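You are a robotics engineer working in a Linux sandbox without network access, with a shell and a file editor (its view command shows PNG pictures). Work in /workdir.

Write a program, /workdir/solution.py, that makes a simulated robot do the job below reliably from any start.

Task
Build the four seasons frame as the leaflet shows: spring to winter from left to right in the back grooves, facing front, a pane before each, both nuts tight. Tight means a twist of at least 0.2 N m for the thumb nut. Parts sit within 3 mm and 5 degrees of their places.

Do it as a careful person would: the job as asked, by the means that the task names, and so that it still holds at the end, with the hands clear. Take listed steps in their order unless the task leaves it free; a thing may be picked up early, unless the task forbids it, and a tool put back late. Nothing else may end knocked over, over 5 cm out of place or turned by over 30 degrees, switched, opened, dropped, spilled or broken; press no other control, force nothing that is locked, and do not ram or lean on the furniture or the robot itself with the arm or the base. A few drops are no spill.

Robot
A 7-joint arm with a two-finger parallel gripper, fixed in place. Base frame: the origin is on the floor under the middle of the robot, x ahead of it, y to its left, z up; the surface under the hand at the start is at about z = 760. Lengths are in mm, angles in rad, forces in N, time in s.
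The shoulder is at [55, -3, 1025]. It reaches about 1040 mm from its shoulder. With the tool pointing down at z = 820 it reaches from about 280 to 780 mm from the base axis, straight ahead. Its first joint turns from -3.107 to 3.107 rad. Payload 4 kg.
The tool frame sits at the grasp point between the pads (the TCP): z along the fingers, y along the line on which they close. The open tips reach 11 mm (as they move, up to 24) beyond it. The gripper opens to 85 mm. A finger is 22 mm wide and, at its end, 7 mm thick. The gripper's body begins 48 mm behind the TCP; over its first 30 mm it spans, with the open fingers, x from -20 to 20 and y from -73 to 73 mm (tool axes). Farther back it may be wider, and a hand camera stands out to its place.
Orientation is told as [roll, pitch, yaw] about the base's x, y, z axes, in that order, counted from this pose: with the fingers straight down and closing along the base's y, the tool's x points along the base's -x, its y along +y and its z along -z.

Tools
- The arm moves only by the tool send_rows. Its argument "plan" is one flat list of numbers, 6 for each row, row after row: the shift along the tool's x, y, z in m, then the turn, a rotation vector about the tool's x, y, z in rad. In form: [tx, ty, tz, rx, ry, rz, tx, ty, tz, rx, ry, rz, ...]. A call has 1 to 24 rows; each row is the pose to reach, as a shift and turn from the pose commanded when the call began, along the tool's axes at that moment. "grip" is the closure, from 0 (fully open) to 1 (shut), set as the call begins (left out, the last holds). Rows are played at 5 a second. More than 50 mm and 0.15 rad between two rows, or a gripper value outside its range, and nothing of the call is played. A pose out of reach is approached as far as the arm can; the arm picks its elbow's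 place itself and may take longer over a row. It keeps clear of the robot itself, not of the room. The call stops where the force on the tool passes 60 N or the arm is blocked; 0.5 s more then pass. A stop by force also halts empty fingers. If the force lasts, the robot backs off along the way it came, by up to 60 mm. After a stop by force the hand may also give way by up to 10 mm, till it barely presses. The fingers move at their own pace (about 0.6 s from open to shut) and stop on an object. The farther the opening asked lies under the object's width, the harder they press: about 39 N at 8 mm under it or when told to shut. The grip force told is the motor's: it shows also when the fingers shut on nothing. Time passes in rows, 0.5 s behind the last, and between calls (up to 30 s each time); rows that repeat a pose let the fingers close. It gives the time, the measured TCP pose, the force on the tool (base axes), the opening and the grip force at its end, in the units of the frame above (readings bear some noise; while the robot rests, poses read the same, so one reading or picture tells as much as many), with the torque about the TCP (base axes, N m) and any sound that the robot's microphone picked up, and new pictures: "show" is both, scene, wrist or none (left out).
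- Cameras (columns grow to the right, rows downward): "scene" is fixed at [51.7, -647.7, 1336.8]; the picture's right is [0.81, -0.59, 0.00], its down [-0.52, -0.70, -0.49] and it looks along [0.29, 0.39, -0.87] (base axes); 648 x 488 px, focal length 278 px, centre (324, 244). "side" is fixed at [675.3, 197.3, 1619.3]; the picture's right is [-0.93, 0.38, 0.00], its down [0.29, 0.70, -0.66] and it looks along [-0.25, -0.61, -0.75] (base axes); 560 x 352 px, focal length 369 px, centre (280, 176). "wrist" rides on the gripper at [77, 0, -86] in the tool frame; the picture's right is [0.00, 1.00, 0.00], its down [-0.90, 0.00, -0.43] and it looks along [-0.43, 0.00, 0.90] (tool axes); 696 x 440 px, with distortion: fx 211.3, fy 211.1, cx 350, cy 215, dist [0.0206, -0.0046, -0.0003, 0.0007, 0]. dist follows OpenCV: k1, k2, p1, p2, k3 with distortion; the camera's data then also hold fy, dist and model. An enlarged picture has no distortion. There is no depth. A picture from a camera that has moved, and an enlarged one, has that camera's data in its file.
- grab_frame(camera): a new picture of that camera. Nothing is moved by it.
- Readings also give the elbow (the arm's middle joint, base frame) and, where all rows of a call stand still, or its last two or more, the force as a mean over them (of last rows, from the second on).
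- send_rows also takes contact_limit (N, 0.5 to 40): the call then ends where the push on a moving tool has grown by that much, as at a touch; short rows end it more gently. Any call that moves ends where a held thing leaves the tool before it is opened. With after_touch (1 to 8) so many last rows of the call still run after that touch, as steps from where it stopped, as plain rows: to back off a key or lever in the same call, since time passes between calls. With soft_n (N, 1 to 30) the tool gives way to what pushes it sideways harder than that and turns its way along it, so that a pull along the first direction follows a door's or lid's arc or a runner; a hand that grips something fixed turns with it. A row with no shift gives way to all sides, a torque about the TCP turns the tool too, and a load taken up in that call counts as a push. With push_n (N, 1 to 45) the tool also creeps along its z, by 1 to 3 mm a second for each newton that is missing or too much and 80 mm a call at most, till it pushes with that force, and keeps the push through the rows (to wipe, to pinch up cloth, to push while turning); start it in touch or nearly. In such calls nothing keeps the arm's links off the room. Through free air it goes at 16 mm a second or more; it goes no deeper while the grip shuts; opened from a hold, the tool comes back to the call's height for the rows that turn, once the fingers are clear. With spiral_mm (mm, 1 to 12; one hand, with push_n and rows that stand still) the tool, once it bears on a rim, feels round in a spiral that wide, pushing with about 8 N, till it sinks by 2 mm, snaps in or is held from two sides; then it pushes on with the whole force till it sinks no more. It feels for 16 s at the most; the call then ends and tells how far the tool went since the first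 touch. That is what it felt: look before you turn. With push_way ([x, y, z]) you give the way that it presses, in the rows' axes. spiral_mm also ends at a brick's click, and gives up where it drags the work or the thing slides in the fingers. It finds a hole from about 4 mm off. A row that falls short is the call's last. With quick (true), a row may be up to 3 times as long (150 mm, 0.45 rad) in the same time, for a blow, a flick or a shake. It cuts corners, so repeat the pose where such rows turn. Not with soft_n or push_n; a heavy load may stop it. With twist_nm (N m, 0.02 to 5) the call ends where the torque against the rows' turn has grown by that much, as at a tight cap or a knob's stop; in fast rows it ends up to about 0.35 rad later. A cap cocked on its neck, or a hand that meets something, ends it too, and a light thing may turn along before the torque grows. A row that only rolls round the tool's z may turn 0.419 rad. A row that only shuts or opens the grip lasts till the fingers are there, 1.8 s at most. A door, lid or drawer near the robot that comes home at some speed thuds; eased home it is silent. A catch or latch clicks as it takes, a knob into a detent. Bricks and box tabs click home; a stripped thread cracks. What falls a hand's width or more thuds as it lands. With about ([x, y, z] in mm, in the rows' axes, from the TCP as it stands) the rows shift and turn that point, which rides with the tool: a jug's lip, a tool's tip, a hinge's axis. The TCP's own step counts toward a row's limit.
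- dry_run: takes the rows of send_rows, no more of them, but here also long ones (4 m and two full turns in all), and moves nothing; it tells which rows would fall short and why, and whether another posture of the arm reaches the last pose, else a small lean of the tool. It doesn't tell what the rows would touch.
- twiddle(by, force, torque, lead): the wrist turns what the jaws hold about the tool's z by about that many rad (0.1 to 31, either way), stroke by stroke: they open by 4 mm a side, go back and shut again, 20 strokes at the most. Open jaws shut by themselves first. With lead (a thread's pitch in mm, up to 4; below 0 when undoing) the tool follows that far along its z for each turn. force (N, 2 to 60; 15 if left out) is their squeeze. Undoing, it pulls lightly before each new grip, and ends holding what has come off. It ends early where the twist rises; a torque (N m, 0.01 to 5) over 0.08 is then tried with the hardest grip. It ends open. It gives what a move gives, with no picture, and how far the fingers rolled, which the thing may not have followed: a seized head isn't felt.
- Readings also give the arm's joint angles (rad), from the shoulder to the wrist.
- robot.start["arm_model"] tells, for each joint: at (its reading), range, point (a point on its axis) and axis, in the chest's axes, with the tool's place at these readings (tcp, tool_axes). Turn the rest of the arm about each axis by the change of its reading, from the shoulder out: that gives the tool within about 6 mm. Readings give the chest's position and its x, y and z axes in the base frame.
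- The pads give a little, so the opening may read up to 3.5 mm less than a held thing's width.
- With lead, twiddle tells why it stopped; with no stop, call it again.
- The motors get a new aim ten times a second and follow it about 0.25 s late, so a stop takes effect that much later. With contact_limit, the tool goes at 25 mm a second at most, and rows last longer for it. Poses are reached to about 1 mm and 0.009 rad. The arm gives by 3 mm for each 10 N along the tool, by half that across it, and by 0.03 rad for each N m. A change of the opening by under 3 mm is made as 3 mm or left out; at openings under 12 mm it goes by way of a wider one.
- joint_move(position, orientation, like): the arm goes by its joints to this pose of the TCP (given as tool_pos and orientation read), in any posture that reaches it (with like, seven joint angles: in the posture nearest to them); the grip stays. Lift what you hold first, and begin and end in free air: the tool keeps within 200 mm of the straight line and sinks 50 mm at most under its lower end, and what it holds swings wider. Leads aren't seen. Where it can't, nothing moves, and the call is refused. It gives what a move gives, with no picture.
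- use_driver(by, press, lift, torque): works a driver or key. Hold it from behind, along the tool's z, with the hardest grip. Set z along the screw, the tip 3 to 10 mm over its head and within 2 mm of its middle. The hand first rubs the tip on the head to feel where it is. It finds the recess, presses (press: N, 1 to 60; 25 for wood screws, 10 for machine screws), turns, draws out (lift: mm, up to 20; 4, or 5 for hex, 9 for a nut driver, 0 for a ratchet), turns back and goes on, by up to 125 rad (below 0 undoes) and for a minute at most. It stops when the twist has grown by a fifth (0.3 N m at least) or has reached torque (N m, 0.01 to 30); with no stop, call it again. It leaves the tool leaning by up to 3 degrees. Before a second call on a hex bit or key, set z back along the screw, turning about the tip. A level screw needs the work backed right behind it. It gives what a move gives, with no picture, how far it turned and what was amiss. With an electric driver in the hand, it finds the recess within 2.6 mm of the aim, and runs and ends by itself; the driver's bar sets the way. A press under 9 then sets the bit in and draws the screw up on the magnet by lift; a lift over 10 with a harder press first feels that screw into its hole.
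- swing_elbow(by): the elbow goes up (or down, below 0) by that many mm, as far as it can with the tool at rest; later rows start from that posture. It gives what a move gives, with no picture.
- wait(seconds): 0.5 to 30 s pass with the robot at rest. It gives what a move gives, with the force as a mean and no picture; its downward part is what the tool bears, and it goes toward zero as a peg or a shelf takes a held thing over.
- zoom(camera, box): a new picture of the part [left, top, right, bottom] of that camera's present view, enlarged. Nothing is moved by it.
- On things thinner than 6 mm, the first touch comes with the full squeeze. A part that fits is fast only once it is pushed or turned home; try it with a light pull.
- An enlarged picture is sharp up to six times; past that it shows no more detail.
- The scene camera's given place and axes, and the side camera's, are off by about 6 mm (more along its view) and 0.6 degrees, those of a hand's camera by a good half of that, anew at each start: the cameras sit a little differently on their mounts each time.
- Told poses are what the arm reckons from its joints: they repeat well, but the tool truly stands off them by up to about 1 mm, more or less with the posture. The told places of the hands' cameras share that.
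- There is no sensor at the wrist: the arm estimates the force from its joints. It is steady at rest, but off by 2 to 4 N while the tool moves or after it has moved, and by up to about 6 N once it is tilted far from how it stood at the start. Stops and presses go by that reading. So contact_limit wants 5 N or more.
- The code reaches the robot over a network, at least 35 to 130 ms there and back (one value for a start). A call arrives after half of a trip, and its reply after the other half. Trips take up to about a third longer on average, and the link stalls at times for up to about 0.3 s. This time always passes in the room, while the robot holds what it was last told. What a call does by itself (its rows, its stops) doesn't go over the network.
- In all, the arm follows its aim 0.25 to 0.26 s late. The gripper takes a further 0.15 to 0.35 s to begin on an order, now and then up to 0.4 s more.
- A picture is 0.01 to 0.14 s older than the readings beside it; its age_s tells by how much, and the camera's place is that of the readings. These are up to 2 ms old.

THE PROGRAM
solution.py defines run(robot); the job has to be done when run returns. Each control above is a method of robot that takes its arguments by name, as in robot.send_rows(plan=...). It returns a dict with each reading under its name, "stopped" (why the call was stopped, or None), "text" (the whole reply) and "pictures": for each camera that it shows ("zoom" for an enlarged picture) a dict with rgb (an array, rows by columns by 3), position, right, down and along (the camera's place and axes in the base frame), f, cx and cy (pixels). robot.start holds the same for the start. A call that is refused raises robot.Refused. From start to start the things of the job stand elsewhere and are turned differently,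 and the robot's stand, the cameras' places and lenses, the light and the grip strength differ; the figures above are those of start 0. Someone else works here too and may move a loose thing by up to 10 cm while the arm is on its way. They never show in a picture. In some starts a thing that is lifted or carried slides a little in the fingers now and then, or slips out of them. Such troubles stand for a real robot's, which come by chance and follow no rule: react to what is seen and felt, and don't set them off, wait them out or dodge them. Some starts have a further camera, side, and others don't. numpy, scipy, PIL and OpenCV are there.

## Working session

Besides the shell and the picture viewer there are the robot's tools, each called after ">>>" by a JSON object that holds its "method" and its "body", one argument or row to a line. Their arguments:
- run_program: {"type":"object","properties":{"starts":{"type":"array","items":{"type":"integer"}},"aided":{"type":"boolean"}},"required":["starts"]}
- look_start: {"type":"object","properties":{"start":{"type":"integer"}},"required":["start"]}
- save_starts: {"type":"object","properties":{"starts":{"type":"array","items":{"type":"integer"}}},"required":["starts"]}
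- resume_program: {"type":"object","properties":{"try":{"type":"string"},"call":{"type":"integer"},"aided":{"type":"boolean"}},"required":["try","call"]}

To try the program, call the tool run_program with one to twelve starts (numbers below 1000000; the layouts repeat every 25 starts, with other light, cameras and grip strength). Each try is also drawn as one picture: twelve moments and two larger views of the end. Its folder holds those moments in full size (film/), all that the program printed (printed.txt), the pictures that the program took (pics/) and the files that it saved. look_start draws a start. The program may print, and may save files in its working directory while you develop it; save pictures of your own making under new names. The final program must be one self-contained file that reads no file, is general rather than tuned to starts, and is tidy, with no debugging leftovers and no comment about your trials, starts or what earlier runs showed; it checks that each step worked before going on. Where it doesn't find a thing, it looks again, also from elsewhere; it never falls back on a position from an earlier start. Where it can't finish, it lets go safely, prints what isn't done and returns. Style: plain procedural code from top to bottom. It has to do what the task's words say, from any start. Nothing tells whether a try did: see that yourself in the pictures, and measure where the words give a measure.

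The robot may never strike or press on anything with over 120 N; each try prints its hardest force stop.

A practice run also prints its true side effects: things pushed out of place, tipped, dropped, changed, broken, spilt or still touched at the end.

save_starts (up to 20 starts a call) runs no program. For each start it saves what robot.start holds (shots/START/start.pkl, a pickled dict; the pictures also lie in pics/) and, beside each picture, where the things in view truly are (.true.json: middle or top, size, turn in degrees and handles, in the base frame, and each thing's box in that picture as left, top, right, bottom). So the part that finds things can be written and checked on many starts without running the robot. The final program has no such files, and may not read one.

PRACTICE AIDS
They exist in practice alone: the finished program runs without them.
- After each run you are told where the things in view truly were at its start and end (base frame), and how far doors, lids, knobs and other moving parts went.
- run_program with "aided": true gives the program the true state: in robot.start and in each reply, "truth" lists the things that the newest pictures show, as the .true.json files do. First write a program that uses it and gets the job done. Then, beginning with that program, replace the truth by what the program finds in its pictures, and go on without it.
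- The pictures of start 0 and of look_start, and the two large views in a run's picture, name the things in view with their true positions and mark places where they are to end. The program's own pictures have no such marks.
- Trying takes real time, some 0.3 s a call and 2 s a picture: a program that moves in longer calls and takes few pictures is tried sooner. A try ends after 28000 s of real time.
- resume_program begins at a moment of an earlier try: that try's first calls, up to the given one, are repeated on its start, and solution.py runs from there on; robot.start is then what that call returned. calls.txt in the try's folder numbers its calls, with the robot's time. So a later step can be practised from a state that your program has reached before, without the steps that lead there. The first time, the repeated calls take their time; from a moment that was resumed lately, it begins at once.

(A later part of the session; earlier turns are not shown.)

```bash
cd /workdir && cat dev/p2_motion.py dev/p3_find.py
```

```text
# ---------------------------------------------------------------- moving and looking
# "job" is one dict that holds the robot, its latest readings and all that has been found.

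def note(job, reply):
    """Keeps the readings of a reply."""
    axes = Rotation.from_euler("xyz", reply["orientation"]).as_matrix() @ TOOL_DOWN
    job.update(tool=pose(reply["tool_pos"], axes), width=reply["width"], joints=reply["joint angles"],
               force=np.array(reply.get("mean force", reply["ft_force"])))
    return reply


def closure(width):
    """The grip value that opens the fingers to this width."""
    return float(np.clip(1 - width / 85.0, 0, 1))


def tool_pose(position, azimuth, pitch=0.0):
    """Fingers down, camera on the side of the azimuth; pitch swings the fingers to that side."""
    return pose(position, rot_z(azimuth + np.pi) @ TOOL_DOWN @ rot([0, pitch, 0]))


def raised(frame, height):
    return pose((0, 0, height)) @ frame


def wrap(angle):
    return (angle + np.pi) % (2 * np.pi) - np.pi


def bearing(frame):
    return np.arctan2(frame[1, 3], frame[0, 3])


def reachable(job, tool):
    return np.linalg.norm(apply(tool, (0, 0, -WRIST_TO_TCP)) - job["shoulder"]) <= EASY_REACH


def follow(job, poses, stride=40.0, **options):
    """Moves the tool along straight lines through the poses. Tells whether it got through."""
    path, start = [], job["aim"]
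    for end in poses:
        step = difference(start, end)
        count = max(1, int(np.ceil(max(np.linalg.norm(step[:3]) / stride, np.linalg.norm(step[3:]) / 0.13))))
        path += [shifted(start, step * (k + 1) / count) for k in range(count)]
        start = end
    for first in range(0, len(path), 24):
        rows = [difference(job["aim"], p) * (1e-3, 1e-3, 1e-3, 1, 1, 1) for p in path[first:first + 24]]
        reply = note(job, job["robot"].send_rows(plan=np.ravel(rows).tolist(), **options))
        job["aim"] = path[first:first + 24][-1]
        if reply["stopped"]:
            job["aim"] = job["tool"]
            return False
    return True


def glide(job, poses, stride=40.0, **options):
    """A move through free air, which ends at rest."""
    if not follow(job, list(poses) + [poses[-1]], stride, **options):
        raise Setback("the arm was stopped on its way")
    miss = difference(job["aim"], job["tool"])
    job["aim"] = shifted(job["aim"], 0.3 * miss)
    if np.linalg.norm(miss[:3]) > 6:
        raise Setback("the arm did not reach its pose")


def travel(job, goal, height, **options):
    """Up to a safe height, across, and down to the goal; the wrist turns the way its joint allows."""
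    start = job["aim"]
    over_start = raised(start, max(0, height - start[2, 3]))
    over_goal = raised(goal, max(0, height - goal[2, 3]))
    turn = wrap(heading(goal) - heading(start))
    roll = job["joints"][6] + turn - wrap(bearing(goal) - bearing(start))
    if abs(roll) > ROLL_LIMIT + 0.2:
        turn -= 2 * np.pi * np.sign(roll)
    way = [over_start]
    if abs(turn) > 2:
        way.append(pose((over_start[:3, 3] + over_goal[:3, 3]) / 2, rot_z(turn / 2) @ start[:3, :3]))
    glide(job, way + [over_goal, goal], **options)


def align(job, goal, point):
    """Brings a point that rides with the tool over the place that it has at the goal pose."""
    glide(job, [goal], 15)
    for _ in range(2):
        miss = apply(job["tool"], point) - apply(goal, point)
        if np.linalg.norm(miss[:2]) < 0.6:
            break
        job["aim"] = pose(miss) @ goal
        follow(job, [goal, goal])


def set_opening(job, width):
    """Opens or shuts the fingers where they are, and tells the opening that results."""
    note(job, job["robot"].send_rows(plan=[0.0] * 6, grip=closure(width)))
    return job["width"]


def picture_frame(picture):
    axes = np.array([picture["right"], picture["down"], picture["along"]], float).T
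    return pose(picture["position"], Rotation.from_matrix(axes).as_matrix())


def look(job, points=None, margin=12):
    """A view from the hand's camera, enlarged as far as it still shows these points."""
    lens = job["lens"]
    size = np.array(lens["rgb"].shape[1::-1], float)
    centre, half = size / 2, size / 2
    if points is not None:
        eye = {"frame": job["tool"] @ job["mount"] @ job["correction"], "f": lens["f"],
               "centre": np.array([lens["cx"], lens["cy"]])}
        pixels = np.clip(project(eye, points), 0, size)
        low, high = pixels.min(0) - margin, pixels.max(0) + margin
        half = size / 2 * np.clip(np.max((high - low) / size), 1 / 6, 1)
        centre = np.clip((low + high) / 2, half, size - half)
    box = np.r_[centre - half, centre + half].tolist()
    picture = job["robot"].zoom(camera="wrist", box=box)["pictures"]["zoom"]
    return make_view(picture, picture_frame(picture) @ job["correction"], hand_boxes(job["tool"], job["width"]))


def corners(part, frame):
    return apply(frame, part["edges"].reshape(-1, 3))


def camera_pose(job, eye, azimuth, pitch=0.0):
    """The tool pose that puts the hand's camera at eye, or nearer to the robot if that is too far."""
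    tool = tool_pose(eye, azimuth, pitch)
    tool[:3, 3] -= tool[:3, :3] @ job["mount"][:3, 3]
    inward = job["shoulder"][:2] - tool[:2, 3]
    while not reachable(job, tool):
        tool[:2, 3] += 5 * inward / np.linalg.norm(inward)
    return tool


# ---------------------------------------------------------------- finding the things

def top_view(view, height, cell, half_size):
    """The view's features redrawn on a level plane below its camera, and that map's corner."""
    corner = view["frame"][:2, 3] - half_size
    steps = np.arange(0, 2 * half_size, cell)
    points = np.stack(np.broadcast_arrays(corner[0] + steps, corner[1] + steps[:, None], height), axis=-1)
    seen = in_sight(view, points, [])
    return sample(view["features"], project(view, points)), seen, corner


def rectangles(view, height, length, width, tint, cell=3.0, half_size=660.0, count=4):
    """The likeliest poses of a level rectangle of this size, judged by the contrast along its sides.

    tint weighs brightness, redness and yellowness so that the rectangle stands out from its ground.
    """
    chart, seen, corner = top_view(view, height, cell, half_size)
    seen = cv2.erode(seen.astype(np.uint8), np.ones((7, 7), np.uint8))
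    chart = cv2.GaussianBlur(chart @ np.array(tint, np.float32), (0, 0), 1.2)
    slope_y, slope_x = (np.gradient(chart, axis=a) * seen for a in (0, 1))
    size = len(chart)
    spans = (int(round(length / cell / 2)), int(round(width / cell / 2)))
    candidates = []
    for angle in np.radians(np.arange(0, 180, 2)):
        warp = cv2.getRotationMatrix2D((size / 2, size / 2), np.degrees(angle), 1)
        cos, sin = float(np.cos(angle)), float(np.sin(angle))
        score = 0
        for axis, slope in enumerate((cos * slope_x + sin * slope_y, cos * slope_y - sin * slope_x)):
            window = (1, spans[1]) if axis == 0 else (spans[0], 1)
            side = cv2.blur(cv2.warpAffine(slope / (np.abs(slope) + 0.04), warp, (size, size)), window)
            for sign in (-1, 1):
                for along in (-spans[1 - axis] // 2, spans[1 - axis] // 2):
                    score = score + sign * np.roll(side, (sign * spans[axis], along), (1 - axis, axis))
        peaks = (score == cv2.dilate(score, np.ones((15, 15), np.uint8))) & (score > max(2.0, 0.7 * score.max()))
        for row, column in np.argwhere(peaks):
            spot = corner + cell * cv2.invertAffineTransform(warp) @ (column, row, 1)
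            candidates.append((score[row, column], pose((*spot, height), rot_z(angle))))
    chosen = []
    for _, frame in sorted(candidates, key=lambda c: -c[0]):
        if len(chosen) < count and all(np.linalg.norm(frame[:2, 3] - f[:2, 3]) > width / 2 for f in chosen):
            chosen.append(frame)
    return chosen


def turned_round(frame):
    return frame @ pose(axes=rot_z(np.pi))


def assembly(job, name):
    """The model of the base or of a board with the parts that are on it now."""
    if name == "base":
        return combined((BASE, np.eye(4)),
                        *[(p["model"], p["seat"]) for p in job["parts"] if p["state"] == "built"])
    return combined((BOARDS[name], np.eye(4)),
                    *[(p["model"], p["place"]) for p in job["parts"]
                      if p["board"] == name and p["state"] == "stored"])


def survey_pose(direction, radius=450.0, height=420.0):
    """A high pose from which the hand's camera looks straight down."""
    return tool_pose((radius * np.cos(direction), radius * np.sin(direction), TABLE_Z + height), direction, 0.44)


def find_assembly(job, name, view):
    """The pose of the base or of a board in a survey view, or None."""
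    shape = assembly(job, name)
    height = job["table"] + (BASE_HEIGHT if name == "base" else BOARD_HEIGHT)
    length, width = 2 * shape["edges"][:4, 0, :2].max(0)
    best = {"quality": 0.0}
    for guess in rectangles(view, height, length, width, (0, -0.5, -0.5) if name == "base" else (-1, 0, 0)):
        close = look(job, corners(shape, guess))
        for frame in (guess, turned_round(guess)):
            found = fit([close], shape, frame, (6, 6, 3, 0.004, 0.004, 0.025))
            if found["count"] > 30 and found["quality"] > best["quality"]:
                best = found
        if best["quality"] > 0.4:
            return upright(best["frame"])
    return None


def survey(job, names):
    """Finds the named assemblies from above, looking from further places for those not seen."""
    missing = list(names)
    for direction, radius in ((-0.75, 450), (-0.35, 480), (-1.15, 480), (-0.75, 350), (0.05, 450), (-1.5, 450)):
        travel(job, survey_pose(direction, radius), job["table"] + 260, grip=0.0)
        view = look(job)
        for name in list(missing):
            frame = find_assembly(job, name, view)
            if frame is not None:
                job[name] = frame
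                missing.remove(name)
        if not missing:
            return
    raise Setback("the %s was not found" % " and the ".join(missing))


def calibrate(job):
    """Views the base from several sides, and works out its pose and how the hand's camera truly sits."""
    base = job["base"]
    sightings = []
    for spot, turn, pitch in (((0, 0, 230), 1.57, 0.0), ((0, 0, 175), 3.0, 0.0), ((0, -60, 190), 1.57, -0.35),
                              ((-70, 0, 160), 0.0, 0.0), ((40, 0, 175), -0.9, 0.0), ((-30, 0, 260), 0.0, 0.3),
                              ((60, 0, 170), 0.0, -0.3)):
        azimuth = job["azimuth"] + turn
        glide(job, [tool_pose(apply(base, spot), azimuth, pitch)])
        view = look(job, corners(BASE, base))
        found = fit([view], BASE, base, (5, 5, 3, 0.008, 0.008, 0.015))
        if found["quality"] > 0.35:
            sightings.append((view, found))
    if len(sightings) < 5:
        raise Setback("the base was not seen well enough")

    def misses(x):
        parts = [x / (3, 3, 3, 0.006, 0.006, 0.006, 10, 10, 0.5, 0.001, 0.001, 0.1)]
        for view, found in sightings:
            pieces = found["pieces"]
            seen = project(dict(view, frame=shifted(view["frame"], x[:6])), apply(shifted(level, x[6:]), pieces["points"]))
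            miss = ((seen - found["matches"]) * pieces["normal"]).sum(1) / pieces["scale"]
            parts.append(miss * np.sqrt(found["support"]) / 0.5)
        return np.concatenate(parts)

    level = pose((*base[:2, 3], job["table"] + BASE_HEIGHT), base[:3, :3])
    x = least_squares(misses, np.zeros(12), loss="soft_l1", x_scale="jac").x
    job["correction"] = shifted(job["correction"], x[:6])
    job["base"] = upright(shifted(level, x[6:]))
    return [view for view, _ in sightings]


def patch_colour(view, frame, xs, zs):
    """The median colour of a patch on a picture's face."""
    grid = np.stack(np.broadcast_arrays(np.array(xs, float), -1.5, np.array(zs, float)[:, None]), axis=-1)
    return np.median(sample(view["rgb"], project(view, apply(frame, grid))).reshape(-1, 3), axis=0) + 1.0


def read_seasons(job):
    """Looks at the pictures from their front and names each by the colour of its tree."""
    pictures = [p for p in job["parts"] if p["name"] == "picture"]
    shape = assembly(job, "plate board")
    for board in (job["plate board"], turned_round(job["plate board"])):
        travel(job, camera_pose(job, apply(board, (48, -170, 330)), job["azimuth"]), job["table"] + 200)
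        board = upright(fit([look(job, corners(shape, board))], shape, board, (6, 6, 3, 0.002, 0.002, 0.012))["frame"])
        frames = [board @ p["place"] for p in pictures]
        view = look(job, np.concatenate([corners(PLATE, f) for f in frames]))
        trees = np.log([patch_colour(view, f, range(-13, 14), range(48, 71))
                        / patch_colour(view, f, (-26, -25, -24, 24, 25, 26), range(45, 81)) for f in frames])
        gaps = trees[:, None] - np.log(list(SEASONS.values()))
        gaps = np.linalg.norm(gaps - 0.7 * gaps.mean(2, keepdims=True), axis=2)
        rows, columns = linear_sum_assignment(gaps)
        debug('season gaps', gaps.round(2).tolist())
        if gaps[rows, columns].mean() < 0.3:
            job["plate board"] = board
            for picture, column in zip(pictures, columns):
                picture["season"] = list(SEASONS)[column]
            return
    raise Setback("the pictures could not be told apart")


def brass_spots(view, height, cell=1.5, half_size=390.0):
    """Places of nut-sized spots that are yellower or shine brighter than all round them, the clearest first."""
    chart, seen, corner = top_view(view, height, cell, half_size)
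    shifts = [(round(22 / cell * np.sin(a)), round(22 / cell * np.cos(a))) for a in np.arange(12) * np.pi / 6]
    score = 0
    for tint in ((0, 0.3, 1), (0.5, 0, -0.5)):
        level = cv2.GaussianBlur(chart @ np.array(tint, np.float32), (0, 0), 4.5 / cell)
        ring = np.sort([np.roll(level, shift, (0, 1)) for shift in shifts], axis=0)[-3]
        score = np.maximum(score, cv2.GaussianBlur(level - ring, (0, 0), 3 / cell) * seen)
    peaks = np.argwhere((score == cv2.dilate(score, np.ones((21, 21), np.uint8))) & (score > 0.12))
    peaks = sorted(peaks, key=lambda p: -score[tuple(p)])[:6]
    debug('spots', [((corner + cell * p[::-1]).round().tolist(), round(float(score[tuple(p)]), 2)) for p in peaks])
    return [np.r_[corner + cell * p[::-1], height] for p in peaks]


def match_nut(views, centre, slack):
    """The pose of a nut, lying flat or leaning, with its middle within about slack of centre, or None."""
    leans = [tilt * np.array([np.cos(a), np.sin(a), 0]) for tilt in (0.55, 0.95) for a in np.arange(8) * np.pi / 4]
    needed, best = 0.38, None
    for turn, give in [((0, 0, 0), 0.005)] + [(turn, 0.2) for turn in leans]:
        guess = pose(centre, rot(turn)) @ pose((0, 0, NUT_HEIGHT / 2))
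        found = fit(views, NUT, guess, (slack, slack, slack, give, give, 0))
        found = fit(views, NUT, found["frame"], (1, 1, 1, give / 2, give / 2, 0))
        flat = not np.any(turn)
        if found["quality"] > needed and found["count"] > 24 and (flat or 0.35 < lean(found["frame"]) < 1.2):
            needed, best = found["quality"] + 0.1 * flat, found["frame"]
        if needed > 0.65:
            break
    return best


def nut_middle(frame):
    return apply(frame, (0, 0, -NUT_HEIGHT / 2))


def around(point, radius):
    return point + radius * np.r_[np.eye(3), -np.eye(3)]


def sight_nut(job, centre):
    """Looks at a nut from two sides and tells its pose, or None if there is none."""
    azimuth = np.arctan2(centre[1], centre[0])
    views = []
    for side in (-60, 60):
        eye = centre + rot_z(azimuth) @ (35, side, 0)
        eye[2] = job["table"] + 265
        travel(job, camera_pose(job, eye, azimuth), job["table"] + 170, grip=closure(60))
        views.append(look(job, around(centre, 32)))
    return match_nut(views, centre, 3)


def find_nut(job):
    """The pose of a loose nut, looked for from above the post board and from places round it."""
    for spot, height in (((-20, -60), 330), ((-80, -20), 400), ((-20, 60), 400), ((120, -60), 400), ((-220, -60), 400)):
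        eye = apply(job["post board"], (*spot, height))
        travel(job, camera_pose(job, eye, np.arctan2(eye[1], eye[0]), 0.3), job["table"] + 200, grip=0.0)
        for centre in brass_spots(look(job), job["table"] + 13):
            frame = match_nut([look(job, around(centre, 25))], centre, 3)
            if frame is not None:
                frame = sight_nut(job, nut_middle(frame))
                if frame is not None:
                    return frame
                break
    raise Setback("a thumb nut was not found")
```

```bash
cd /workdir && cat dev/p4_job.py dev/hook.py dev/x2.py dev/x3.py dev/resume.py dev/build.sh
```

```text
# ---------------------------------------------------------------- taking the parts

def grasp_pose(job, point, azimuth, lift=20):
    """The most upright pose that has the shut fingertips at a point and can also be raised by lift."""
    tools = [tool_pose(point, azimuth, pitch) @ pose((0, 0, -fingertip(0)))
             for pitch in np.radians(sorted(range(-32, 33, 2), key=abs))]
    for tool in tools:
        if reachable(job, raised(tool, lift)):
            return tool
    return min(tools, key=lambda t: np.linalg.norm(apply(t, (0, 0, -WRIST_TO_TCP)) - job["shoulder"]))


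def pulled_in(job, tool):
    """The pose, moved toward the robot as far as is needed to reach it."""
    tool = tool.copy()
    inward = job["shoulder"][:2] - tool[:2, 3]
    while not reachable(job, tool):
        tool[:2, 3] += 2 * inward / np.linalg.norm(inward)
    return tool


def sight_stored(job, part, azimuth):
    """Looks at a part on its board from close by and tells its pose."""
    name = part["board"]
    frame = job[name] @ part["place"]
    eye = apply(frame, (50, -45, 0))
    eye[2] = job["table"] + 270
    travel(job, camera_pose(job, eye, azimuth), job["table"] + 165, grip=closure(50))
    shape = assembly(job, name)
    view = look(job, corners(part["model"], frame), 30)
    board = fit([view], shape, job[name], (4, 4, 2, 0.002, 0.002, 0.012))
    job[name] = upright(board["frame"])
    others = placed_boxes(shape, board["frame"])
    found = fit([view], part["model"], board["frame"] @ part["place"], (0.7, 0.5, 0.4, 0.015, 0.004, 0.01), others)
    return found["frame"]


def take(job, part, frame, point, azimuth, thickness):
    """Grips a part across its y axis with the fingertips at a point of it, and lifts it clear.

    Returns the part's pose in the tool's frame.
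    """
    grasp = grasp_pose(job, apply(frame, point), azimuth)
    grasp = raised(grasp, 6 * abs(grasp[2, 0]))
    above = corners(part["model"], frame)[:, 2].max() + 8 - apply(grasp, (0, 0, fingertip(0)))[2]
    glide(job, [pulled_in(job, raised(grasp, above + 30)), pulled_in(job, raised(grasp, above))],
          grip=closure(thickness + 18))
    if not follow(job, [grasp, grasp], 10, contact_limit=15):
        raise Setback("the fingers met something beside the %s" % part["name"])
    width = set_opening(job, 0)
    held = inv(job["tool"]) @ frame
    trace(job, 'gripped', held)
    if abs(width - thickness) > 2:
        raise Setback("the fingers missed the %s" % part["name"])
    square = np.sign(held[1, 1])
    held = pose((held[0, 3], 0, held[2, 3]),
                rot([0, np.arctan2(held[0, 2], held[2, 2]) + np.pi, 0]) @ np.diag([-square, square, -1]))
    follow(job, [raised(job["aim"], 20)], 8)
    glide(job, [pulled_in(job, raised(job["aim"], job["table"] + CARRY_HEIGHT - frame[2, 3] - 20))])
    return held


# ---------------------------------------------------------------- fitting the parts

def in_hand(job, view):
    """The view with all its poses counted from the tool."""
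    back = inv(job["tool"])
    return dict(view, frame=back @ view["frame"], boxes=[(back @ f, limits) for f, limits in view["boxes"]])


def touch(job, depth):
    """Lowers the tool until what it holds bears on something. Tells whether it did within depth."""
    floor = job["aim"][2, 3] - depth
    while not follow(job, [raised(job["aim"], floor - job["aim"][2, 3])], 1.5, contact_limit=6):
        start = job["tool"][2, 3]
        follow(job, [raised(job["aim"], -2)] * 2)
        if job["tool"][2, 3] > start - 1.1:
            return True
    return False


def measure_held(job, part, held, rest):
    """Finds how a part sits in the fingers: its length by a touch on rest, its lean from two pictures."""
    shape = part["model"]
    hover = raised(rest, 22) @ inv(held)
    travel(job, hover, job["table"] + CARRY_HEIGHT + hover[2, 3] - rest[2, 3] - 22)
    views = [in_hand(job, look(job, corners(shape, job["tool"] @ held), 15))]
    glide(job, [raised(hover, -10)], 10)
    if not touch(job, 24):
        raise Setback("the %s is not in the fingers as it was" % part["name"])
    frame = job["tool"] @ held
    debug('touch', round(rest[2, 3] - frame[2, 3], 2), job['force'])
    held = inv(job["tool"]) @ raised(frame, rest[2, 3] - frame[2, 3])
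    glide(job, [raised(rest, 14) @ inv(held)], 10)
    views.append(in_hand(job, look(job, corners(shape, job["tool"] @ held), 15)))
    found = fit(views, shape, held, (2.5, 0.4, 0.15, 0.006, 0.04, 0.006))
    debug('truth', truth_in(job, part, job['tool'] @ found["frame"]))
    return found["frame"]


def sight_base(job, part, held, x):
    """Measures the base anew from where the hand is now, around a place along it."""
    points = [(x + dx, y, z) for dx in (-40, 75) for y in (-34, 34) for z in (0, 60)]
    view = look(job, apply(job["base"], points), 5)
    found = fit([view], assembly(job, "base"), job["base"], (1, 1, 0.3, 0.001, 0.001, 0.002),
                placed_boxes(part["model"], job["tool"] @ held))
    return found["frame"]


def enter_corner_first(job, held, mouth, corner, play, tilt, press):
    """Dips a leading corner into an opening, slides it against the opening's side and sets the part upright.

    Tells whether the part has entered.
    """
    corner, tilt = np.array(corner, float), np.array(tilt)
    side = np.sign(corner)

    def tool_for(outward, depth, share):
        axes = rot(share * tilt)
        spot = corner + side * outward - (0, 0, depth)
        return mouth @ pose(spot - axes @ corner, axes) @ inv(held)

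    glide(job, [tool_for(play - 1.8, -9, 1)], 20)
    align(job, tool_for(play - 1.8, -3, 1), apply(held, corner))
    trace(job, 'aligned', inv(mouth) @ job["tool"] @ held @ pose(corner))
    follow(job, [tool_for(play - 1.8, press, 1)], 2)
    trace(job, 'dipped', inv(mouth) @ job["tool"] @ held @ pose(corner))
    follow(job, [tool_for(play + 2.2, press, 1)], 1)
    trace(job, 'slid', inv(mouth) @ job["tool"] @ held @ pose(corner))
    follow(job, [tool_for(play + 1.5, press + 0.5, 0.5), tool_for(play + 0.5, press + 1.5, 0.2), tool_for(0, press + 3, 0)], 4)
    trace(job, 'upright', inv(mouth) @ job["tool"] @ held @ pose(corner))
    return height_over(job, held, mouth) < -press - 0.5


def height_over(job, held, frame):
    return (inv(frame) @ job["tool"] @ held)[2, 3]


def check_seated(job, part):
    """Looks at a part that has been let go and tells whether it sits in its place."""
    frame = job["base"] @ part["seat"]
    view = look(job, corners(part["model"], frame))
    found = fit([view], part["model"], frame, (1, 1, 3, 0.01, 0.01, 0.01), placed_boxes(assembly(job, "base"), job["base"]))
    miss = difference(frame, found["frame"])
    debug('seated', miss.round(3), truth_in(job, part, frame))
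    return found["quality"] > 0.35 and np.abs(miss[:3]).max() < 2.5


def build_post(job, part):
    frame = sight_stored(job, part, heading(job["post board"]))
    held = take(job, part, frame, (0, 0, POST_LENGTH - 34), heading(frame), 24)
    x = part["seat"][0, 3]
    for sx, sy in ((1, -1), (-1, 1), (1, 1), (-1, -1)):
        held = measure_held(job, part, held, job["base"] @ pose((x - 25, 0, 0)))
        mouth = sight_base(job, part, held, x) @ pose((x, 0, 0))
        if enter_corner_first(job, held, mouth, (3 * sx, 8 * sy, 0), 0.35, (-0.09 * sy, 0.21 * sx, 0), 2.6):
            follow(job, [raised(job["aim"], -14)], 2, contact_limit=12)
            trace(job, 'home', inv(mouth) @ job["tool"] @ held)
            if height_over(job, held, mouth) < 1.5 - TENON:
                break
        glide(job, [raised(job["aim"], 14 - height_over(job, held, mouth))], 5)
    else:
        raise Setback("a post did not go into its mortise")
    set_opening(job, 44)
    glide(job, [raised(job["tool"], 60)])
    part["state"] = "built"
    check_seated(job, part)


def build_plate(job, part):
    frame = sight_stored(job, part, heading(job["plate board"]))
    held = take(job, part, frame, (0, 0, PLATE_HEIGHT - PLATE_GRIP), heading(frame), 3)
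    x, y = part["seat"][:2, 3]
    inward = -np.sign(x)
    for side in (-inward, inward, -inward, inward):
        held = measure_held(job, part, held, job["base"] @ pose((x + inward * PITCH / 2, 0, POST_TOP)))
        base = sight_base(job, part, held, x)
        mouth = base @ pose((x, y, POST_TOP))
        if enter_corner_first(job, held, mouth, (side * PLATE_WIDTH / 2, 0, 0), 0.7, (0, side * 0.14, 0), 4.0):
            sink = height_over(job, held, base) + 3
            if part["name"] == "pane":
                tips = apply(inv(base) @ job["tool"], [(dx, 0, fingertip(0)) for dx in (-11, 11)])
                sink = tips[:, 2].min() - PLATE_HEIGHT - 1.5
            start = job["tool"][2, 3]
            follow(job, [raised(job["aim"], -sink)], 5, contact_limit=10)
            trace(job, 'home', inv(base @ part["seat"]) @ job["tool"] @ held)
            if start - job["tool"][2, 3] > sink - 5:
                break
        glide(job, [raised(job["aim"], 14 - height_over(job, held, mouth))], 10)
    else:
        raise Setback("a %s did not go into its grooves" % part["name"])
    set_opening(job, 16)
    glide(job, [raised(job["tool"], 50), camera_pose(job, apply(job["base"], (x + 30, -90, 250)), job["azimuth"])])
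    part["state"] = "built"
    check_seated(job, part)


def build_rail(job, part):
    frame = job["post board"] @ part["place"]
    if np.dot(frame[:2, 0], frame[:2, 3]) < 0:
        part["place"] = turned_round(part["place"])
    frame = sight_stored(job, part, heading(job["post board"] @ part["place"]))
    held = take(job, part, frame, (38, 0, -3), heading(frame), RAIL_WIDTH)
    for attempt in range(4):
        hover = raised(job["base"], STUD_TOP + 8) @ inv(held)
        travel(job, hover, hover[2, 3] + 25)
        view = look(job, apply(job["tool"] @ held, [(x, y, 10) for x in (50, 142) for y in (-20, 20)]))
        found = fit([in_hand(job, view)], RAIL, held, (2, 0.4, 1, 0.006, 0.02, 0.008))
        held = found["frame"]
        debug('truth', truth_in(job, part, job['tool'] @ held))
        base = sight_base(job, part, held, 75)
        align(job, raised(base, STUD_TOP + 3) @ inv(held), apply(held, (0, 0, 0)))
        trace(job, 'aligned', inv(base) @ job["tool"] @ held)
        follow(job, [raised(job["aim"], POST_TOP - STUD_TOP - 6)], 1.5, contact_limit=8)
        trace(job, 'home', inv(base) @ job["tool"] @ held)
        if height_over(job, held, base) < POST_TOP + 2.5:
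            break
    else:
        raise Setback("the rail did not go onto the studs")
    set_opening(job, 46)
    glide(job, [raised(job["tool"], 50), camera_pose(job, apply(job["base"], (30, -90, 330)), job["azimuth"])])
    part["state"] = "built"
    check_seated(job, part)


def build(job):
    posts, pictures, panes = ([p for p in job["parts"] if p["name"] == name] for name in ("post", "picture", "pane"))
    for part, x in zip(posts, MORTISES):
        if part["state"] == "stored":
            part["seat"] = pose((x, 0, -TENON))
            build_post(job, part)
            checkpoint(job)
    if "season" not in pictures[0]:
        read_seasons(job)
        checkpoint(job)
    for season, x in zip(SEASONS, BAYS):
        part = next(p for p in pictures if p["season"] == season)
        if part["state"] == "stored":
            part["seat"] = pose((x, GROOVE_Y, 0))
            build_plate(job, part)
            checkpoint(job)
    for part, x in zip(panes, BAYS[::-1]):
        if part["state"] == "stored":
            part["seat"] = pose((x, -GROOVE_Y, 0))
            build_plate(job, part)
            checkpoint(job)
    part = job["parts"][11]
    if part["state"] == "stored":
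        part["seat"] = pose((0, 0, POST_TOP))
        build_rail(job, part)
        checkpoint(job)


def begin(robot):
    start = robot.start
    job = {"robot": robot, "parts": kit_parts(), "table": TABLE_Z, "correction": np.eye(4),
           "lens": start["pictures"]["wrist"]}
    note(job, start)
    job["aim"] = job["tool"]
    job["mount"] = inv(job["tool"]) @ picture_frame(job["lens"])
    job["shoulder"] = np.add(start["arm_model"]["point"][1], start["chest position"])
    first = survey_pose(-0.75)
    angles = Rotation.from_matrix(first[:3, :3] @ TOOL_DOWN).as_euler("xyz")
    note(job, robot.joint_move(position=first[:3, 3].tolist(), orientation=angles.tolist(),
                               like=[-0.75, -0.1, 0, 1.6, 0, 1.2, 0]))
    job["aim"] = first
    return job


def run(robot):
    job = begin(robot)
    survey(job, ("base", "post board", "plate board"))
    if np.dot(job["base"][:2, 1], job["base"][:2, 3]) < 0:
        job["base"] = turned_round(job["base"])
    job["azimuth"] = heading(job["base"])
    calibrate(job)
    debug('calib', difference(np.eye(4), job["correction"]).round(4), job["base"][:3, 3], np.degrees(heading(job["base"])))
    checkpoint(job)
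    build(job)


# ---- development hooks
import pickle, sys, time
np.set_printoptions(suppress=True, linewidth=200)
_fit = fit; _n = [0]; _LOG = []
def fit(views, part, guess, spread, others=()):
    r = _fit(views, part, guess, spread, others)
    _n[0] += 1
    who = sys._getframe(1).f_code.co_name
    if who in ('match_nut', 'match_lying'):
        _n[0] -= 1
        return r
    return report(who, views, part, guess, spread, others, r)
_match_nut = match_nut
def match_nut(views, centre, slack):
    t = time.process_time()
    r = _match_nut(views, centre, slack)
    _n[0] += 1
    report('match_nut %.1fs %s' % (time.process_time() - t, r is not None), views, NUT, pose(centre), slack, (), _fit(views, NUT, pose(centre) if r is None else r, [.01]*3+[0]*3))
    return r
def report(who, views, part, guess, spread, others, r):
    print('  fit%03d %s q=%.2f n=%d' % (_n[0], who, r['quality'], r['count']), r['frame'][:3, 3].round(1), 'yaw %.1f lean %.1f' % (np.degrees(heading(r['frame'])), np.degrees(lean(r['frame']))), 'd', (difference(guess, r['frame'])*[1,1,1,57.3,57.3,57.3]).round(1))
    for i, v in enumerate(views):
        cv2.imwrite('fit%03d_%d.jpg' % (_n[0], i), draw(v, part, r, i)[..., ::-1], [cv2.IMWRITE_JPEG_QUALITY, 85])
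    pickle.dump(dict(views=[dict({k: x for k, x in v.items() if k not in ('features', 'rgb')}, png=cv2.imencode('.png', v['rgb'])[1]) for v in views], part=part, guess=guess, spread=spread, others=others, frame=r['frame']), open('fit%03d.pkl' % _n[0], 'wb'))
    return r
_note = note
def note(job, reply):
    job['reply'] = reply
    for line in reply['text'].split('\n'):
        if not line.startswith(('time', 'tool_pos', 'orient', 'ft_f', 'mean f', 'wrist_t', 'width', 'grasp_f', 'joint', 'elbow', 'chest')):
            print('  [%.0f s] %s' % (reply['time'], line[:110]))
    return _note(job, reply)
def trace(job, tag, frame=None):
    print('  %s t=%.0f' % (tag, job['reply']['time']), '' if frame is None else (difference(np.eye(4), frame)*[1,1,1,57.3,57.3,57.3]).round(1), 'F', job['force'], 'w', job['width'])
class Counted:
    def __init__(self, robot, n=0):
        self._r = robot; self.n = n; self.start = robot.start; self.Refused = robot.Refused; self.last = robot.start
    def __getattr__(self, name):
        f = getattr(self._r, name)
        def g(**k):
            self.n += 1
            self.last = f(**k)
            return self.last
        return g
def checkpoint(job):
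    n = job['robot'].n
    lens = dict(job['lens'], rgb=job['lens']['rgb'].shape)
    pickle.dump(dict({k: v for k, v in job.items() if k not in ('robot', 'reply')}, lens=lens, n=n, fits=_n[0]), open('state_%d.pkl' % n, 'wb'))
    print('== checkpoint call', n, 't', job['reply']['time'], ''.join(p['state'][0] for p in job['parts']))
def truth_in(job, part, frame):
    T = job['robot'].last.get('truth')
    if not T: return None
    T = T['things'] if isinstance(T, dict) else T
    c = apply(frame, part['model']['boxes'][-1][1].mean(1) if part['model']['boxes'] else (0, 0, -6.5))
    if part['name'] == 'post': c = apply(frame, (0, 0, 51))
    t = min(T, key=lambda t: np.linalg.norm(np.array(t['centre']) - c))
    return t['name'], (frame[:3, :3].T @ (np.array(t['centre']) - c)).round(1), t['yaw'], t['tilt']
_run = run
def run(robot):
    if 'RESUME' in globals():
        import base64
        job = pickle.loads(base64.b64decode(RESUME))
        job['robot'] = Counted(robot, job['n']); _n[0] = job['fits']
        job['lens']['rgb'] = np.zeros(job['lens']['rgb'], np.uint8)
        job['reply'] = robot.start
        return globals().get('experiment', build)(job)
    return _run(Counted(robot))
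def debug(*a):
    print('  #', *a)
def nuts(job):
    job['robot'].grab_frame(camera='scene')
    return [(t['centre'], t['yaw'], t['tilt']) for t in job['robot'].last['truth'] if t['name'] in ('thumb nut','frame base')]
def experiment(job):
    robot = job['robot']
    for side in (1, -1):
        frame = find_nut(job)
        az = np.arctan2(frame[1, 3], frame[0, 3])
        grasp = tool_pose(apply(frame, (0, 0, fingertip(25) - 10.5)), az)
        glide(job, [raised(grasp, 30)], grip=closure(44))
        glide(job, [grasp], 10)
        set_opening(job, 0)
        held = inv(job['tool']) @ pose(frame[:3, 3], rot_z(az))
        trace(job, 'gripped', held)
        stud = job['base'] @ pose((side * STUD_X, 0, STUD_TOP))
        hover = raised(stud, NUT_HEIGHT + 32) @ inv(held)
        travel(job, hover, hover[2, 3] + 10)
        view = look(job, around(apply(job['tool'] @ held, (0, 0, 0)), 20))
        held = fit([in_hand(job, view)], NUT, held, (2, 0.5, 0.7, 0.01, 0.05, 0))['frame']
        view = look(job, apply(stud, [(x, y, z) for x in (-40, 40) for y in (-36, 36) for z in (0, -108)]))
        base = fit([view], assembly(job, 'base'), job['base'], (1, 1, .3, .001, .001, .002), placed_boxes(NUT, job['tool'] @ held))['frame']
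        stud = base @ pose((side * STUD_X, 0, STUD_TOP))
        align(job, raised(stud, NUT_HEIGHT + 4) @ inv(held), held[:3, 3])
        trace(job, 'aligned', inv(stud) @ job['tool'] @ held)
        touch(job, 14)
        trace(job, 'touched', inv(stud) @ job['tool'] @ held)
        print(nuts(job))
        for k in range(5):
            r = note(job, robot.twiddle(by=6.0 if k == 0 else 31.0, lead=1.0, torque=0.3))
            print(r['text'])
            job['aim'] = job['tool']
            trace(job, 'twiddled', inv(stud) @ job['tool'] @ held)
            print(nuts(job))
            if r['stopped'] or 'twist' in r['text']: break
        glide(job, [raised(job['tool'], 50)], grip=closure(45))
        look(job, around(stud[:3, 3], 30))
        checkpoint(job)
def experiment(job):
    robot = job['robot']
    stud = job['base'] @ pose((-STUD_X, 0, STUD_TOP))
    view = look(job, around(stud[:3, 3], 30))
    nut = fit([view], NUT, raised(stud, 3), (1.5, 1.5, .2, .002, .002, 0))['frame']
    grasp = tool_pose(apply(nut, (0, 0, fingertip(25) - 8.5)), heading(job['tool']))
    glide(job, [raised(grasp, 20), grasp], 10, grip=closure(38))
    set_opening(job, 0)
    start = job['aim']
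    def state(tag):
        r = note(job, robot.send_rows(plan=[0.] * 12, show='wrist'))
        t = min((t for t in r['truth'] if t['name'] == 'thumb nut'), key=lambda t: np.linalg.norm(np.array(t['centre']) - stud[:3, 3]))
        b = [t['yaw'] for t in r['truth'] if t['name'] == 'frame base']
        print(tag, 'tool yaw %.1f' % np.degrees(heading(job['tool'])), 'torque', r['wrist_torque'], 'F', r['ft_force'], 'nut', t['yaw'], t['centre'], b)
    state(0)
    for k in range(1, 25):
        follow(job, [start @ pose(axes=rot_z(0.035 * k))])
        state(k)
import sys,glob,base64,subprocess,os
run=glob.glob('/workdir/runs/%s_*'%sys.argv[1])[0]
subprocess.run(['bash','/workdir/dev/build.sh']+sys.argv[3:],check=True)
d=open(run+'/state_%s.pkl'%sys.argv[2],'rb').read()
open('/workdir/solution.py','a').write('\nRESUME = %r\n'%base64.b64encode(d))
print(os.path.basename(run),sys.argv[2])
#!/bin/bash
cd /workdir
cat dev/p0_head.py dev/p1_vision.py dev/p2_motion.py dev/p3_find.py dev/p4_job.py > solution.py
if [ "$1" != final ]; then cat dev/dbg.py dev/hook.py $1 >> solution.py; fi
python3 -c "import ast;ast.parse(open('/workdir/solution.py').read())"
```

>>> {"method": "resume_program", "body": {
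  "try": "013_start2",
  "call": 365,
  "aided": true
}}

```text
start 2: the program ran to its end; ended at 912 s after 52 calls; force stops 0; side effects: frame nut0 is still touched; picture: runs/014_start2/film.png
truly, at the start (base frame, mm): frame post middle [286.0, -457.0, 821.0], turned -139.0 degrees; frame post middle [330.0, -509.0, 821.0], turned -139.0 degrees; frame post middle [374.0, -561.0, 821.0], turned -139.0 degrees; spring picture middle [653.0, -133.0, 811.0], turned -132.0 degrees; clear pane middle [620.0, 27.0, 811.0], turned -132.0 degrees; summer picture middle [555.0, -45.0, 811.0], turned -132.0 degrees; clear pane middle [669.0, -18.0, 811.0], turned -132.0 degrees; autumn picture middle [702.0, -178.0, 811.0], turned -132.0 degrees; clear pane middle [718.0, -62.0, 811.0], turned -132.0 degrees; winter picture middle [604.0, -89.0, 811.0], turned -132.0 degrees; clear pane middle [766.0, -107.0, 811.0], turned -132.0 degrees; top rail middle [222.0, -552.0, 781.0], turned -49.0 degrees; thumb nut middle [235.0, -406.0, 774.0], turned -17.0 degrees; thumb nut middle [199.0, -429.0, 774.0], turned -139.0 degrees; frame post board middle [263.0, -516.0, 772.0], turned -139.0 degrees; frame base middle [470.0, -293.0, 824.0], turned -135.0 degrees
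truly, at the end (base frame, mm): frame post middle [425.0, -338.0, 817.0], turned -135.0 degrees; frame post middle [470.0, -294.0, 817.0], turned -135.0 degrees; frame post middle [514.0, -249.0, 817.0], turned -134.0 degrees; spring picture middle [540.0, -229.0, 823.0], turned -135.0 degrees; summer picture middle [495.0, -274.0, 823.0], turned -135.0 degrees; autumn picture middle [451.0, -320.0, 823.0], turned -135.0 degrees; winter picture middle [405.0, -365.0, 823.0], turned -135.0 degrees; top rail middle [470.0, -294.0, 873.0], turned -135.0 degrees; thumb nut middle [561.0, -203.0, 884.0], turned -119.0 degrees; thumb nut middle [378.0, -385.0, 884.0], turned 136.0 degrees; frame base middle [470.0, -294.0, 824.0], turned -135.0 degrees; picture board middle [661.0, -76.0, 772.0], turned -132.0 degrees; milk jug middle [919.0, -276.0, 810.0], turned 145.0 degrees; sugar bowl lid middle [750.0, -566.0, 836.0], turned 45.0 degrees; sugar bowl middle [750.0, -566.0, 792.0], turned 45.0 degrees; water jug middle [962.0, -14.0, 865.0], turned 65.0 degrees
0]
2 tool yaw -87.4 torque [-0.14, -0.27, 0.05] F [-1.4, 0.3, 0.6] nut -108.0 [561.0, -203.0, 884.0] [-135.0]
3 tool yaw -89.4 torque [0.09, -0.45, 0.09] F [-1.0, -1.0, 0.3] nut -108.0 [561.0, -203.0, 884.0] [-135.0]
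4 tool yaw -91.6 torque [0.0, -0.07, 0.03] F [-0.2, -0.9, -0.3] nut -108.0 [561.0, -203.0, 884.0] [-135.0]
5 tool yaw -93.5 torque [0.16, -0.29, -0.04] F [-1.7, -1.2, 0.2] nut -109.0 [561.0, -203.0, 884.0] [-135.0]
6 tool yaw -95.6 torque [0.0, -0.35, -0.04] F [-1.4, -0.4, 1.5] nut -109.0 [561.0, -203.0, 884.0] [-135.0]
7 tool yaw -97.6 torque [0.18, -0.14, -0.03] F [-0.8, -1.3, 0.4] nut -109.0 [561.0, -203.0, 884.0] [-135.0]
8 tool yaw -99.6 torque [0.14, 0.04, -0.14] F [0.5, 0.1, -1.7] nut -109.0 [561.0, -203.0, 884.0] [-135.0]
9 tool yaw -102.0 torque [0.32, -0.18, -0.22] F [-0.3, -2.3, -0.3] nut -109.0 [561.0, -203.0, 884.0] [-135.0]
10 tool yaw -103.9 torque [0.09, -0.33, -0.16] F [-0.6, -0.8, 0.8] nut -109.0 [561.0, -203.0, 884.0] [-135.0]
11 tool yaw -106.0 torque [-0.24, -0.12, -0.07] F [-0.2, 0.5, -1.0] nut -109.0 [561.0, -203.0, 884.0] [-135.0]
12 tool yaw -107.9 torque [-0.04, -0.37, -0.1] F [-0.8, -0.6, -1.7] nut -109.0 [561.0, -203.0, 884.0] [-135.0]
13 tool yaw -109.5 torque [-0.16, -0.24, 0.24] F [0.4, -0.2, -0.2] nut -109.0 [561.0, -203.0, 884.0] [-135.0]
14 tool yaw -111.4 torque [0.05, -0.49, 0.26] F [-1.4, -1.4, -0.3] nut -110.0 [561.0, -203.0, 884.0] [-135.0]
15 tool yaw -113.6 torque [0.2, -0.31, 0.26] F [-0.2, -0.9, 1.4] nut -111.0 [561.0, -203.0, 884.0] [-135.0]
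16 tool yaw -115.4 torque [0.01, -0.38, 0.3] F [0.5, -1.5, 0.4] nut -113.0 [561.0, -203.0, 884.0] [-135.0]
17 tool yaw -117.5 torque [0.21, -0.3, 0.26] F [0.9, -1.8, -1.1] nut -114.0 [561.0, -203.0, 884.0] [-135.0]
18 tool yaw -119.4 torque [0.17, -0.25, 0.28] F [0.2, -1.1, -1.6] nut -116.0 [561.0, -203.0, 884.0] [-135.0]
19 tool yaw -121.4 torque [0.33, -0.27, 0.42] F [-0.4, -1.1, -0.9] nut -117.0 [561.0, -203.0, 884.0] [-135.0]
20 tool yaw -123.4 torque [-0.03, -0.65, 0.28] F [-2.2, -0.4, 0.1] nut -117.0 [561.0, -203.0, 884.0] [-135.0]
21 tool yaw -125.5 torque [0.25, -0.35, 0.26] F [0.2, -1.1, 0.4] nut -118.0 [561.0, -203.0, 884.0] [-135.0]
22 tool yaw -127.7 torque [0.02, -0.13, 0.22] F [0.1, -1.2, 0.8] nut -118.0 [561.0, -203.0, 884.0] [-135.0]
23 tool yaw -129.7 torque [0.17, -0.43, 0.19] F [0.4, -1.6, -0.1] nut -118.0 [561.0, -203.0, 884.0] [-135.0]
24 tool yaw -131.3 torque [0.25, -0.32, 0.16] F [1.4, -1.5, 0.0] nut -119.0 [561.0, -203.0, 884.0] [-135.0]
```

```bash
cd /workdir && head -20 runs/014_start2/printed.txt; grep -n -i -E "twist|roll|stroke|crack|click" runs/013_start2/printed.txt | head -40; cat runs/014_start2/calls.txt | head -12
```

```text
  fit083 experiment q=0.65 n=48 [ 560.6 -202.2  890.7] yaw -135.0 lean 0.0 d [ 0.9 -0.2  0.  -0.   0.   0. ]
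0 tool yaw -83.7 torque [0.12, -0.01, -0.06] F [2.3, -0.9, 1.0] nut -107.0 [561.0, -203.0, 884.0] [-135.0]
1 tool yaw -85.4 torque [-0.03, -0.12, 0.18] F [1.2, -0.5, 0.1] nut -108.0 [561.0, -203.0, 884.0] [-135.0]
2 tool yaw -87.4 torque [-0.14, -0.27, 0.05] F [-1.4, 0.3, 0.6] nut -108.0 [561.0, -203.0, 884.0] [-135.0]
3 tool yaw -89.4 torque [0.09, -0.45, 0.09] F [-1.0, -1.0, 0.3] nut -108.0 [561.0, -203.0, 884.0] [-135.0]
4 tool yaw -91.6 torque [0.0, -0.07, 0.03] F [-0.2, -0.9, -0.3] nut -108.0 [561.0, -203.0, 884.0] [-135.0]
5 tool yaw -93.5 torque [0.16, -0.29, -0.04] F [-1.7, -1.2, 0.2] nut -109.0 [561.0, -203.0, 884.0] [-135.0]
6 tool yaw -95.6 torque [0.0, -0.35, -0.04] F [-1.4, -0.4, 1.5] nut -109.0 [561.0, -203.0, 884.0] [-135.0]
7 tool yaw -97.6 torque [0.18, -0.14, -0.03] F [-0.8, -1.3, 0.4] nut -109.0 [561.0, -203.0, 884.0] [-135.0]
8 tool yaw -99.6 torque [0.14, 0.04, -0.14] F [0.5, 0.1, -1.7] nut -109.0 [561.0, -203.0, 884.0] [-135.0]
9 tool yaw -102.0 torque [0.32, -0.18, -0.22] F [-0.3, -2.3, -0.3] nut -109.0 [561.0, -203.0, 884.0] [-135.0]
10 tool yaw -103.9 torque [0.09, -0.33, -0.16] F [-0.6, -0.8, 0.8] nut -109.0 [561.0, -203.0, 884.0] [-135.0]
11 tool yaw -106.0 torque [-0.24, -0.12, -0.07] F [-0.2, 0.5, -1.0] nut -109.0 [561.0, -203.0, 884.0] [-135.0]
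12 tool yaw -107.9 torque [-0.04, -0.37, -0.1] F [-0.8, -0.6, -1.7] nut -109.0 [561.0, -203.0, 884.0] [-135.0]
13 tool yaw -109.5 torque [-0.16, -0.24, 0.24] F [0.4, -0.2, -0.2] nut -109.0 [561.0, -203.0, 884.0] [-135.0]
14 tool yaw -111.4 torque [0.05, -0.49, 0.26] F [-1.4, -1.4, -0.3] nut -110.0 [561.0, -203.0, 884.0] [-135.0]
15 tool yaw -113.6 torque [0.2, -0.31, 0.26] F [-0.2, -0.9, 1.4] nut -111.0 [561.0, -203.0, 884.0] [-135.0]
16 tool yaw -115.4 torque [0.01, -0.38, 0.3] F [0.5, -1.5, 0.4] nut -113.0 [561.0, -203.0, 884.0] [-135.0]
17 tool yaw -117.5 torque [0.21, -0.3, 0.26] F [0.9, -1.8, -1.1] nut -114.0 [561.0, -203.0, 884.0] [-135.0]
18 tool yaw -119.4 torque [0.17, -0.25, 0.28] F [0.2, -1.1, -1.6] nut -116.0 [561.0, -203.0, 884.0] [-135.0]
11:  [490 s] fingers rolled: 6.004
12:  [490 s] strokes: 4
25:fingers rolled: 6.004
26:strokes: 4
29:  [553 s] fingers rolled: 15.01
30:  [553 s] strokes: 6
43:fingers rolled: 15.01
44:strokes: 6
47:  [625 s] fingers rolled: 15.533
48:  [625 s] strokes: 6
61:fingers rolled: 15.533
62:strokes: 6
65:  [649 s] fingers rolled: 1.239
66:  [649 s] strokes: 3
67:  [649 s] stopped: the twist at the wrist rose to the torque asked for
80:fingers rolled: 1.239
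81:strokes: 3
82:stopped: the twist at the wrist rose to the torque asked for
97:  [706 s] fingers rolled: 6.004
98:  [706 s] strokes: 3
111:fingers rolled: 6.004
112:strokes: 3
115:  [768 s] fingers rolled: 14.312
116:  [768 s] strokes: 6
129:fingers rolled: 14.312
130:strokes: 6
133:  [840 s] fingers rolled: 15.708
134:  [840 s] strokes: 6
147:fingers rolled: 15.708
148:strokes: 6
151:  [865 s] fingers rolled: 1.658
152:  [865 s] strokes: 3
153:  [865 s] stopped: the twist at the wrist rose to the torque asked for
166:fingers rolled: 1.658
167:strokes: 3
168:stopped: the twist at the wrist rose to the torque asked for
1 6.9 s joint_move
2 8.3 s send_rows
3 8.3 s zoom
4 9.5 s zoom
5 10.8 s zoom
6 12.2 s zoom
7 14.6 s send_rows
8 14.7 s zoom
9 18.0 s send_rows
10 18.0 s zoom
11 21.3 s send_rows
12 21.3 s zoom
```

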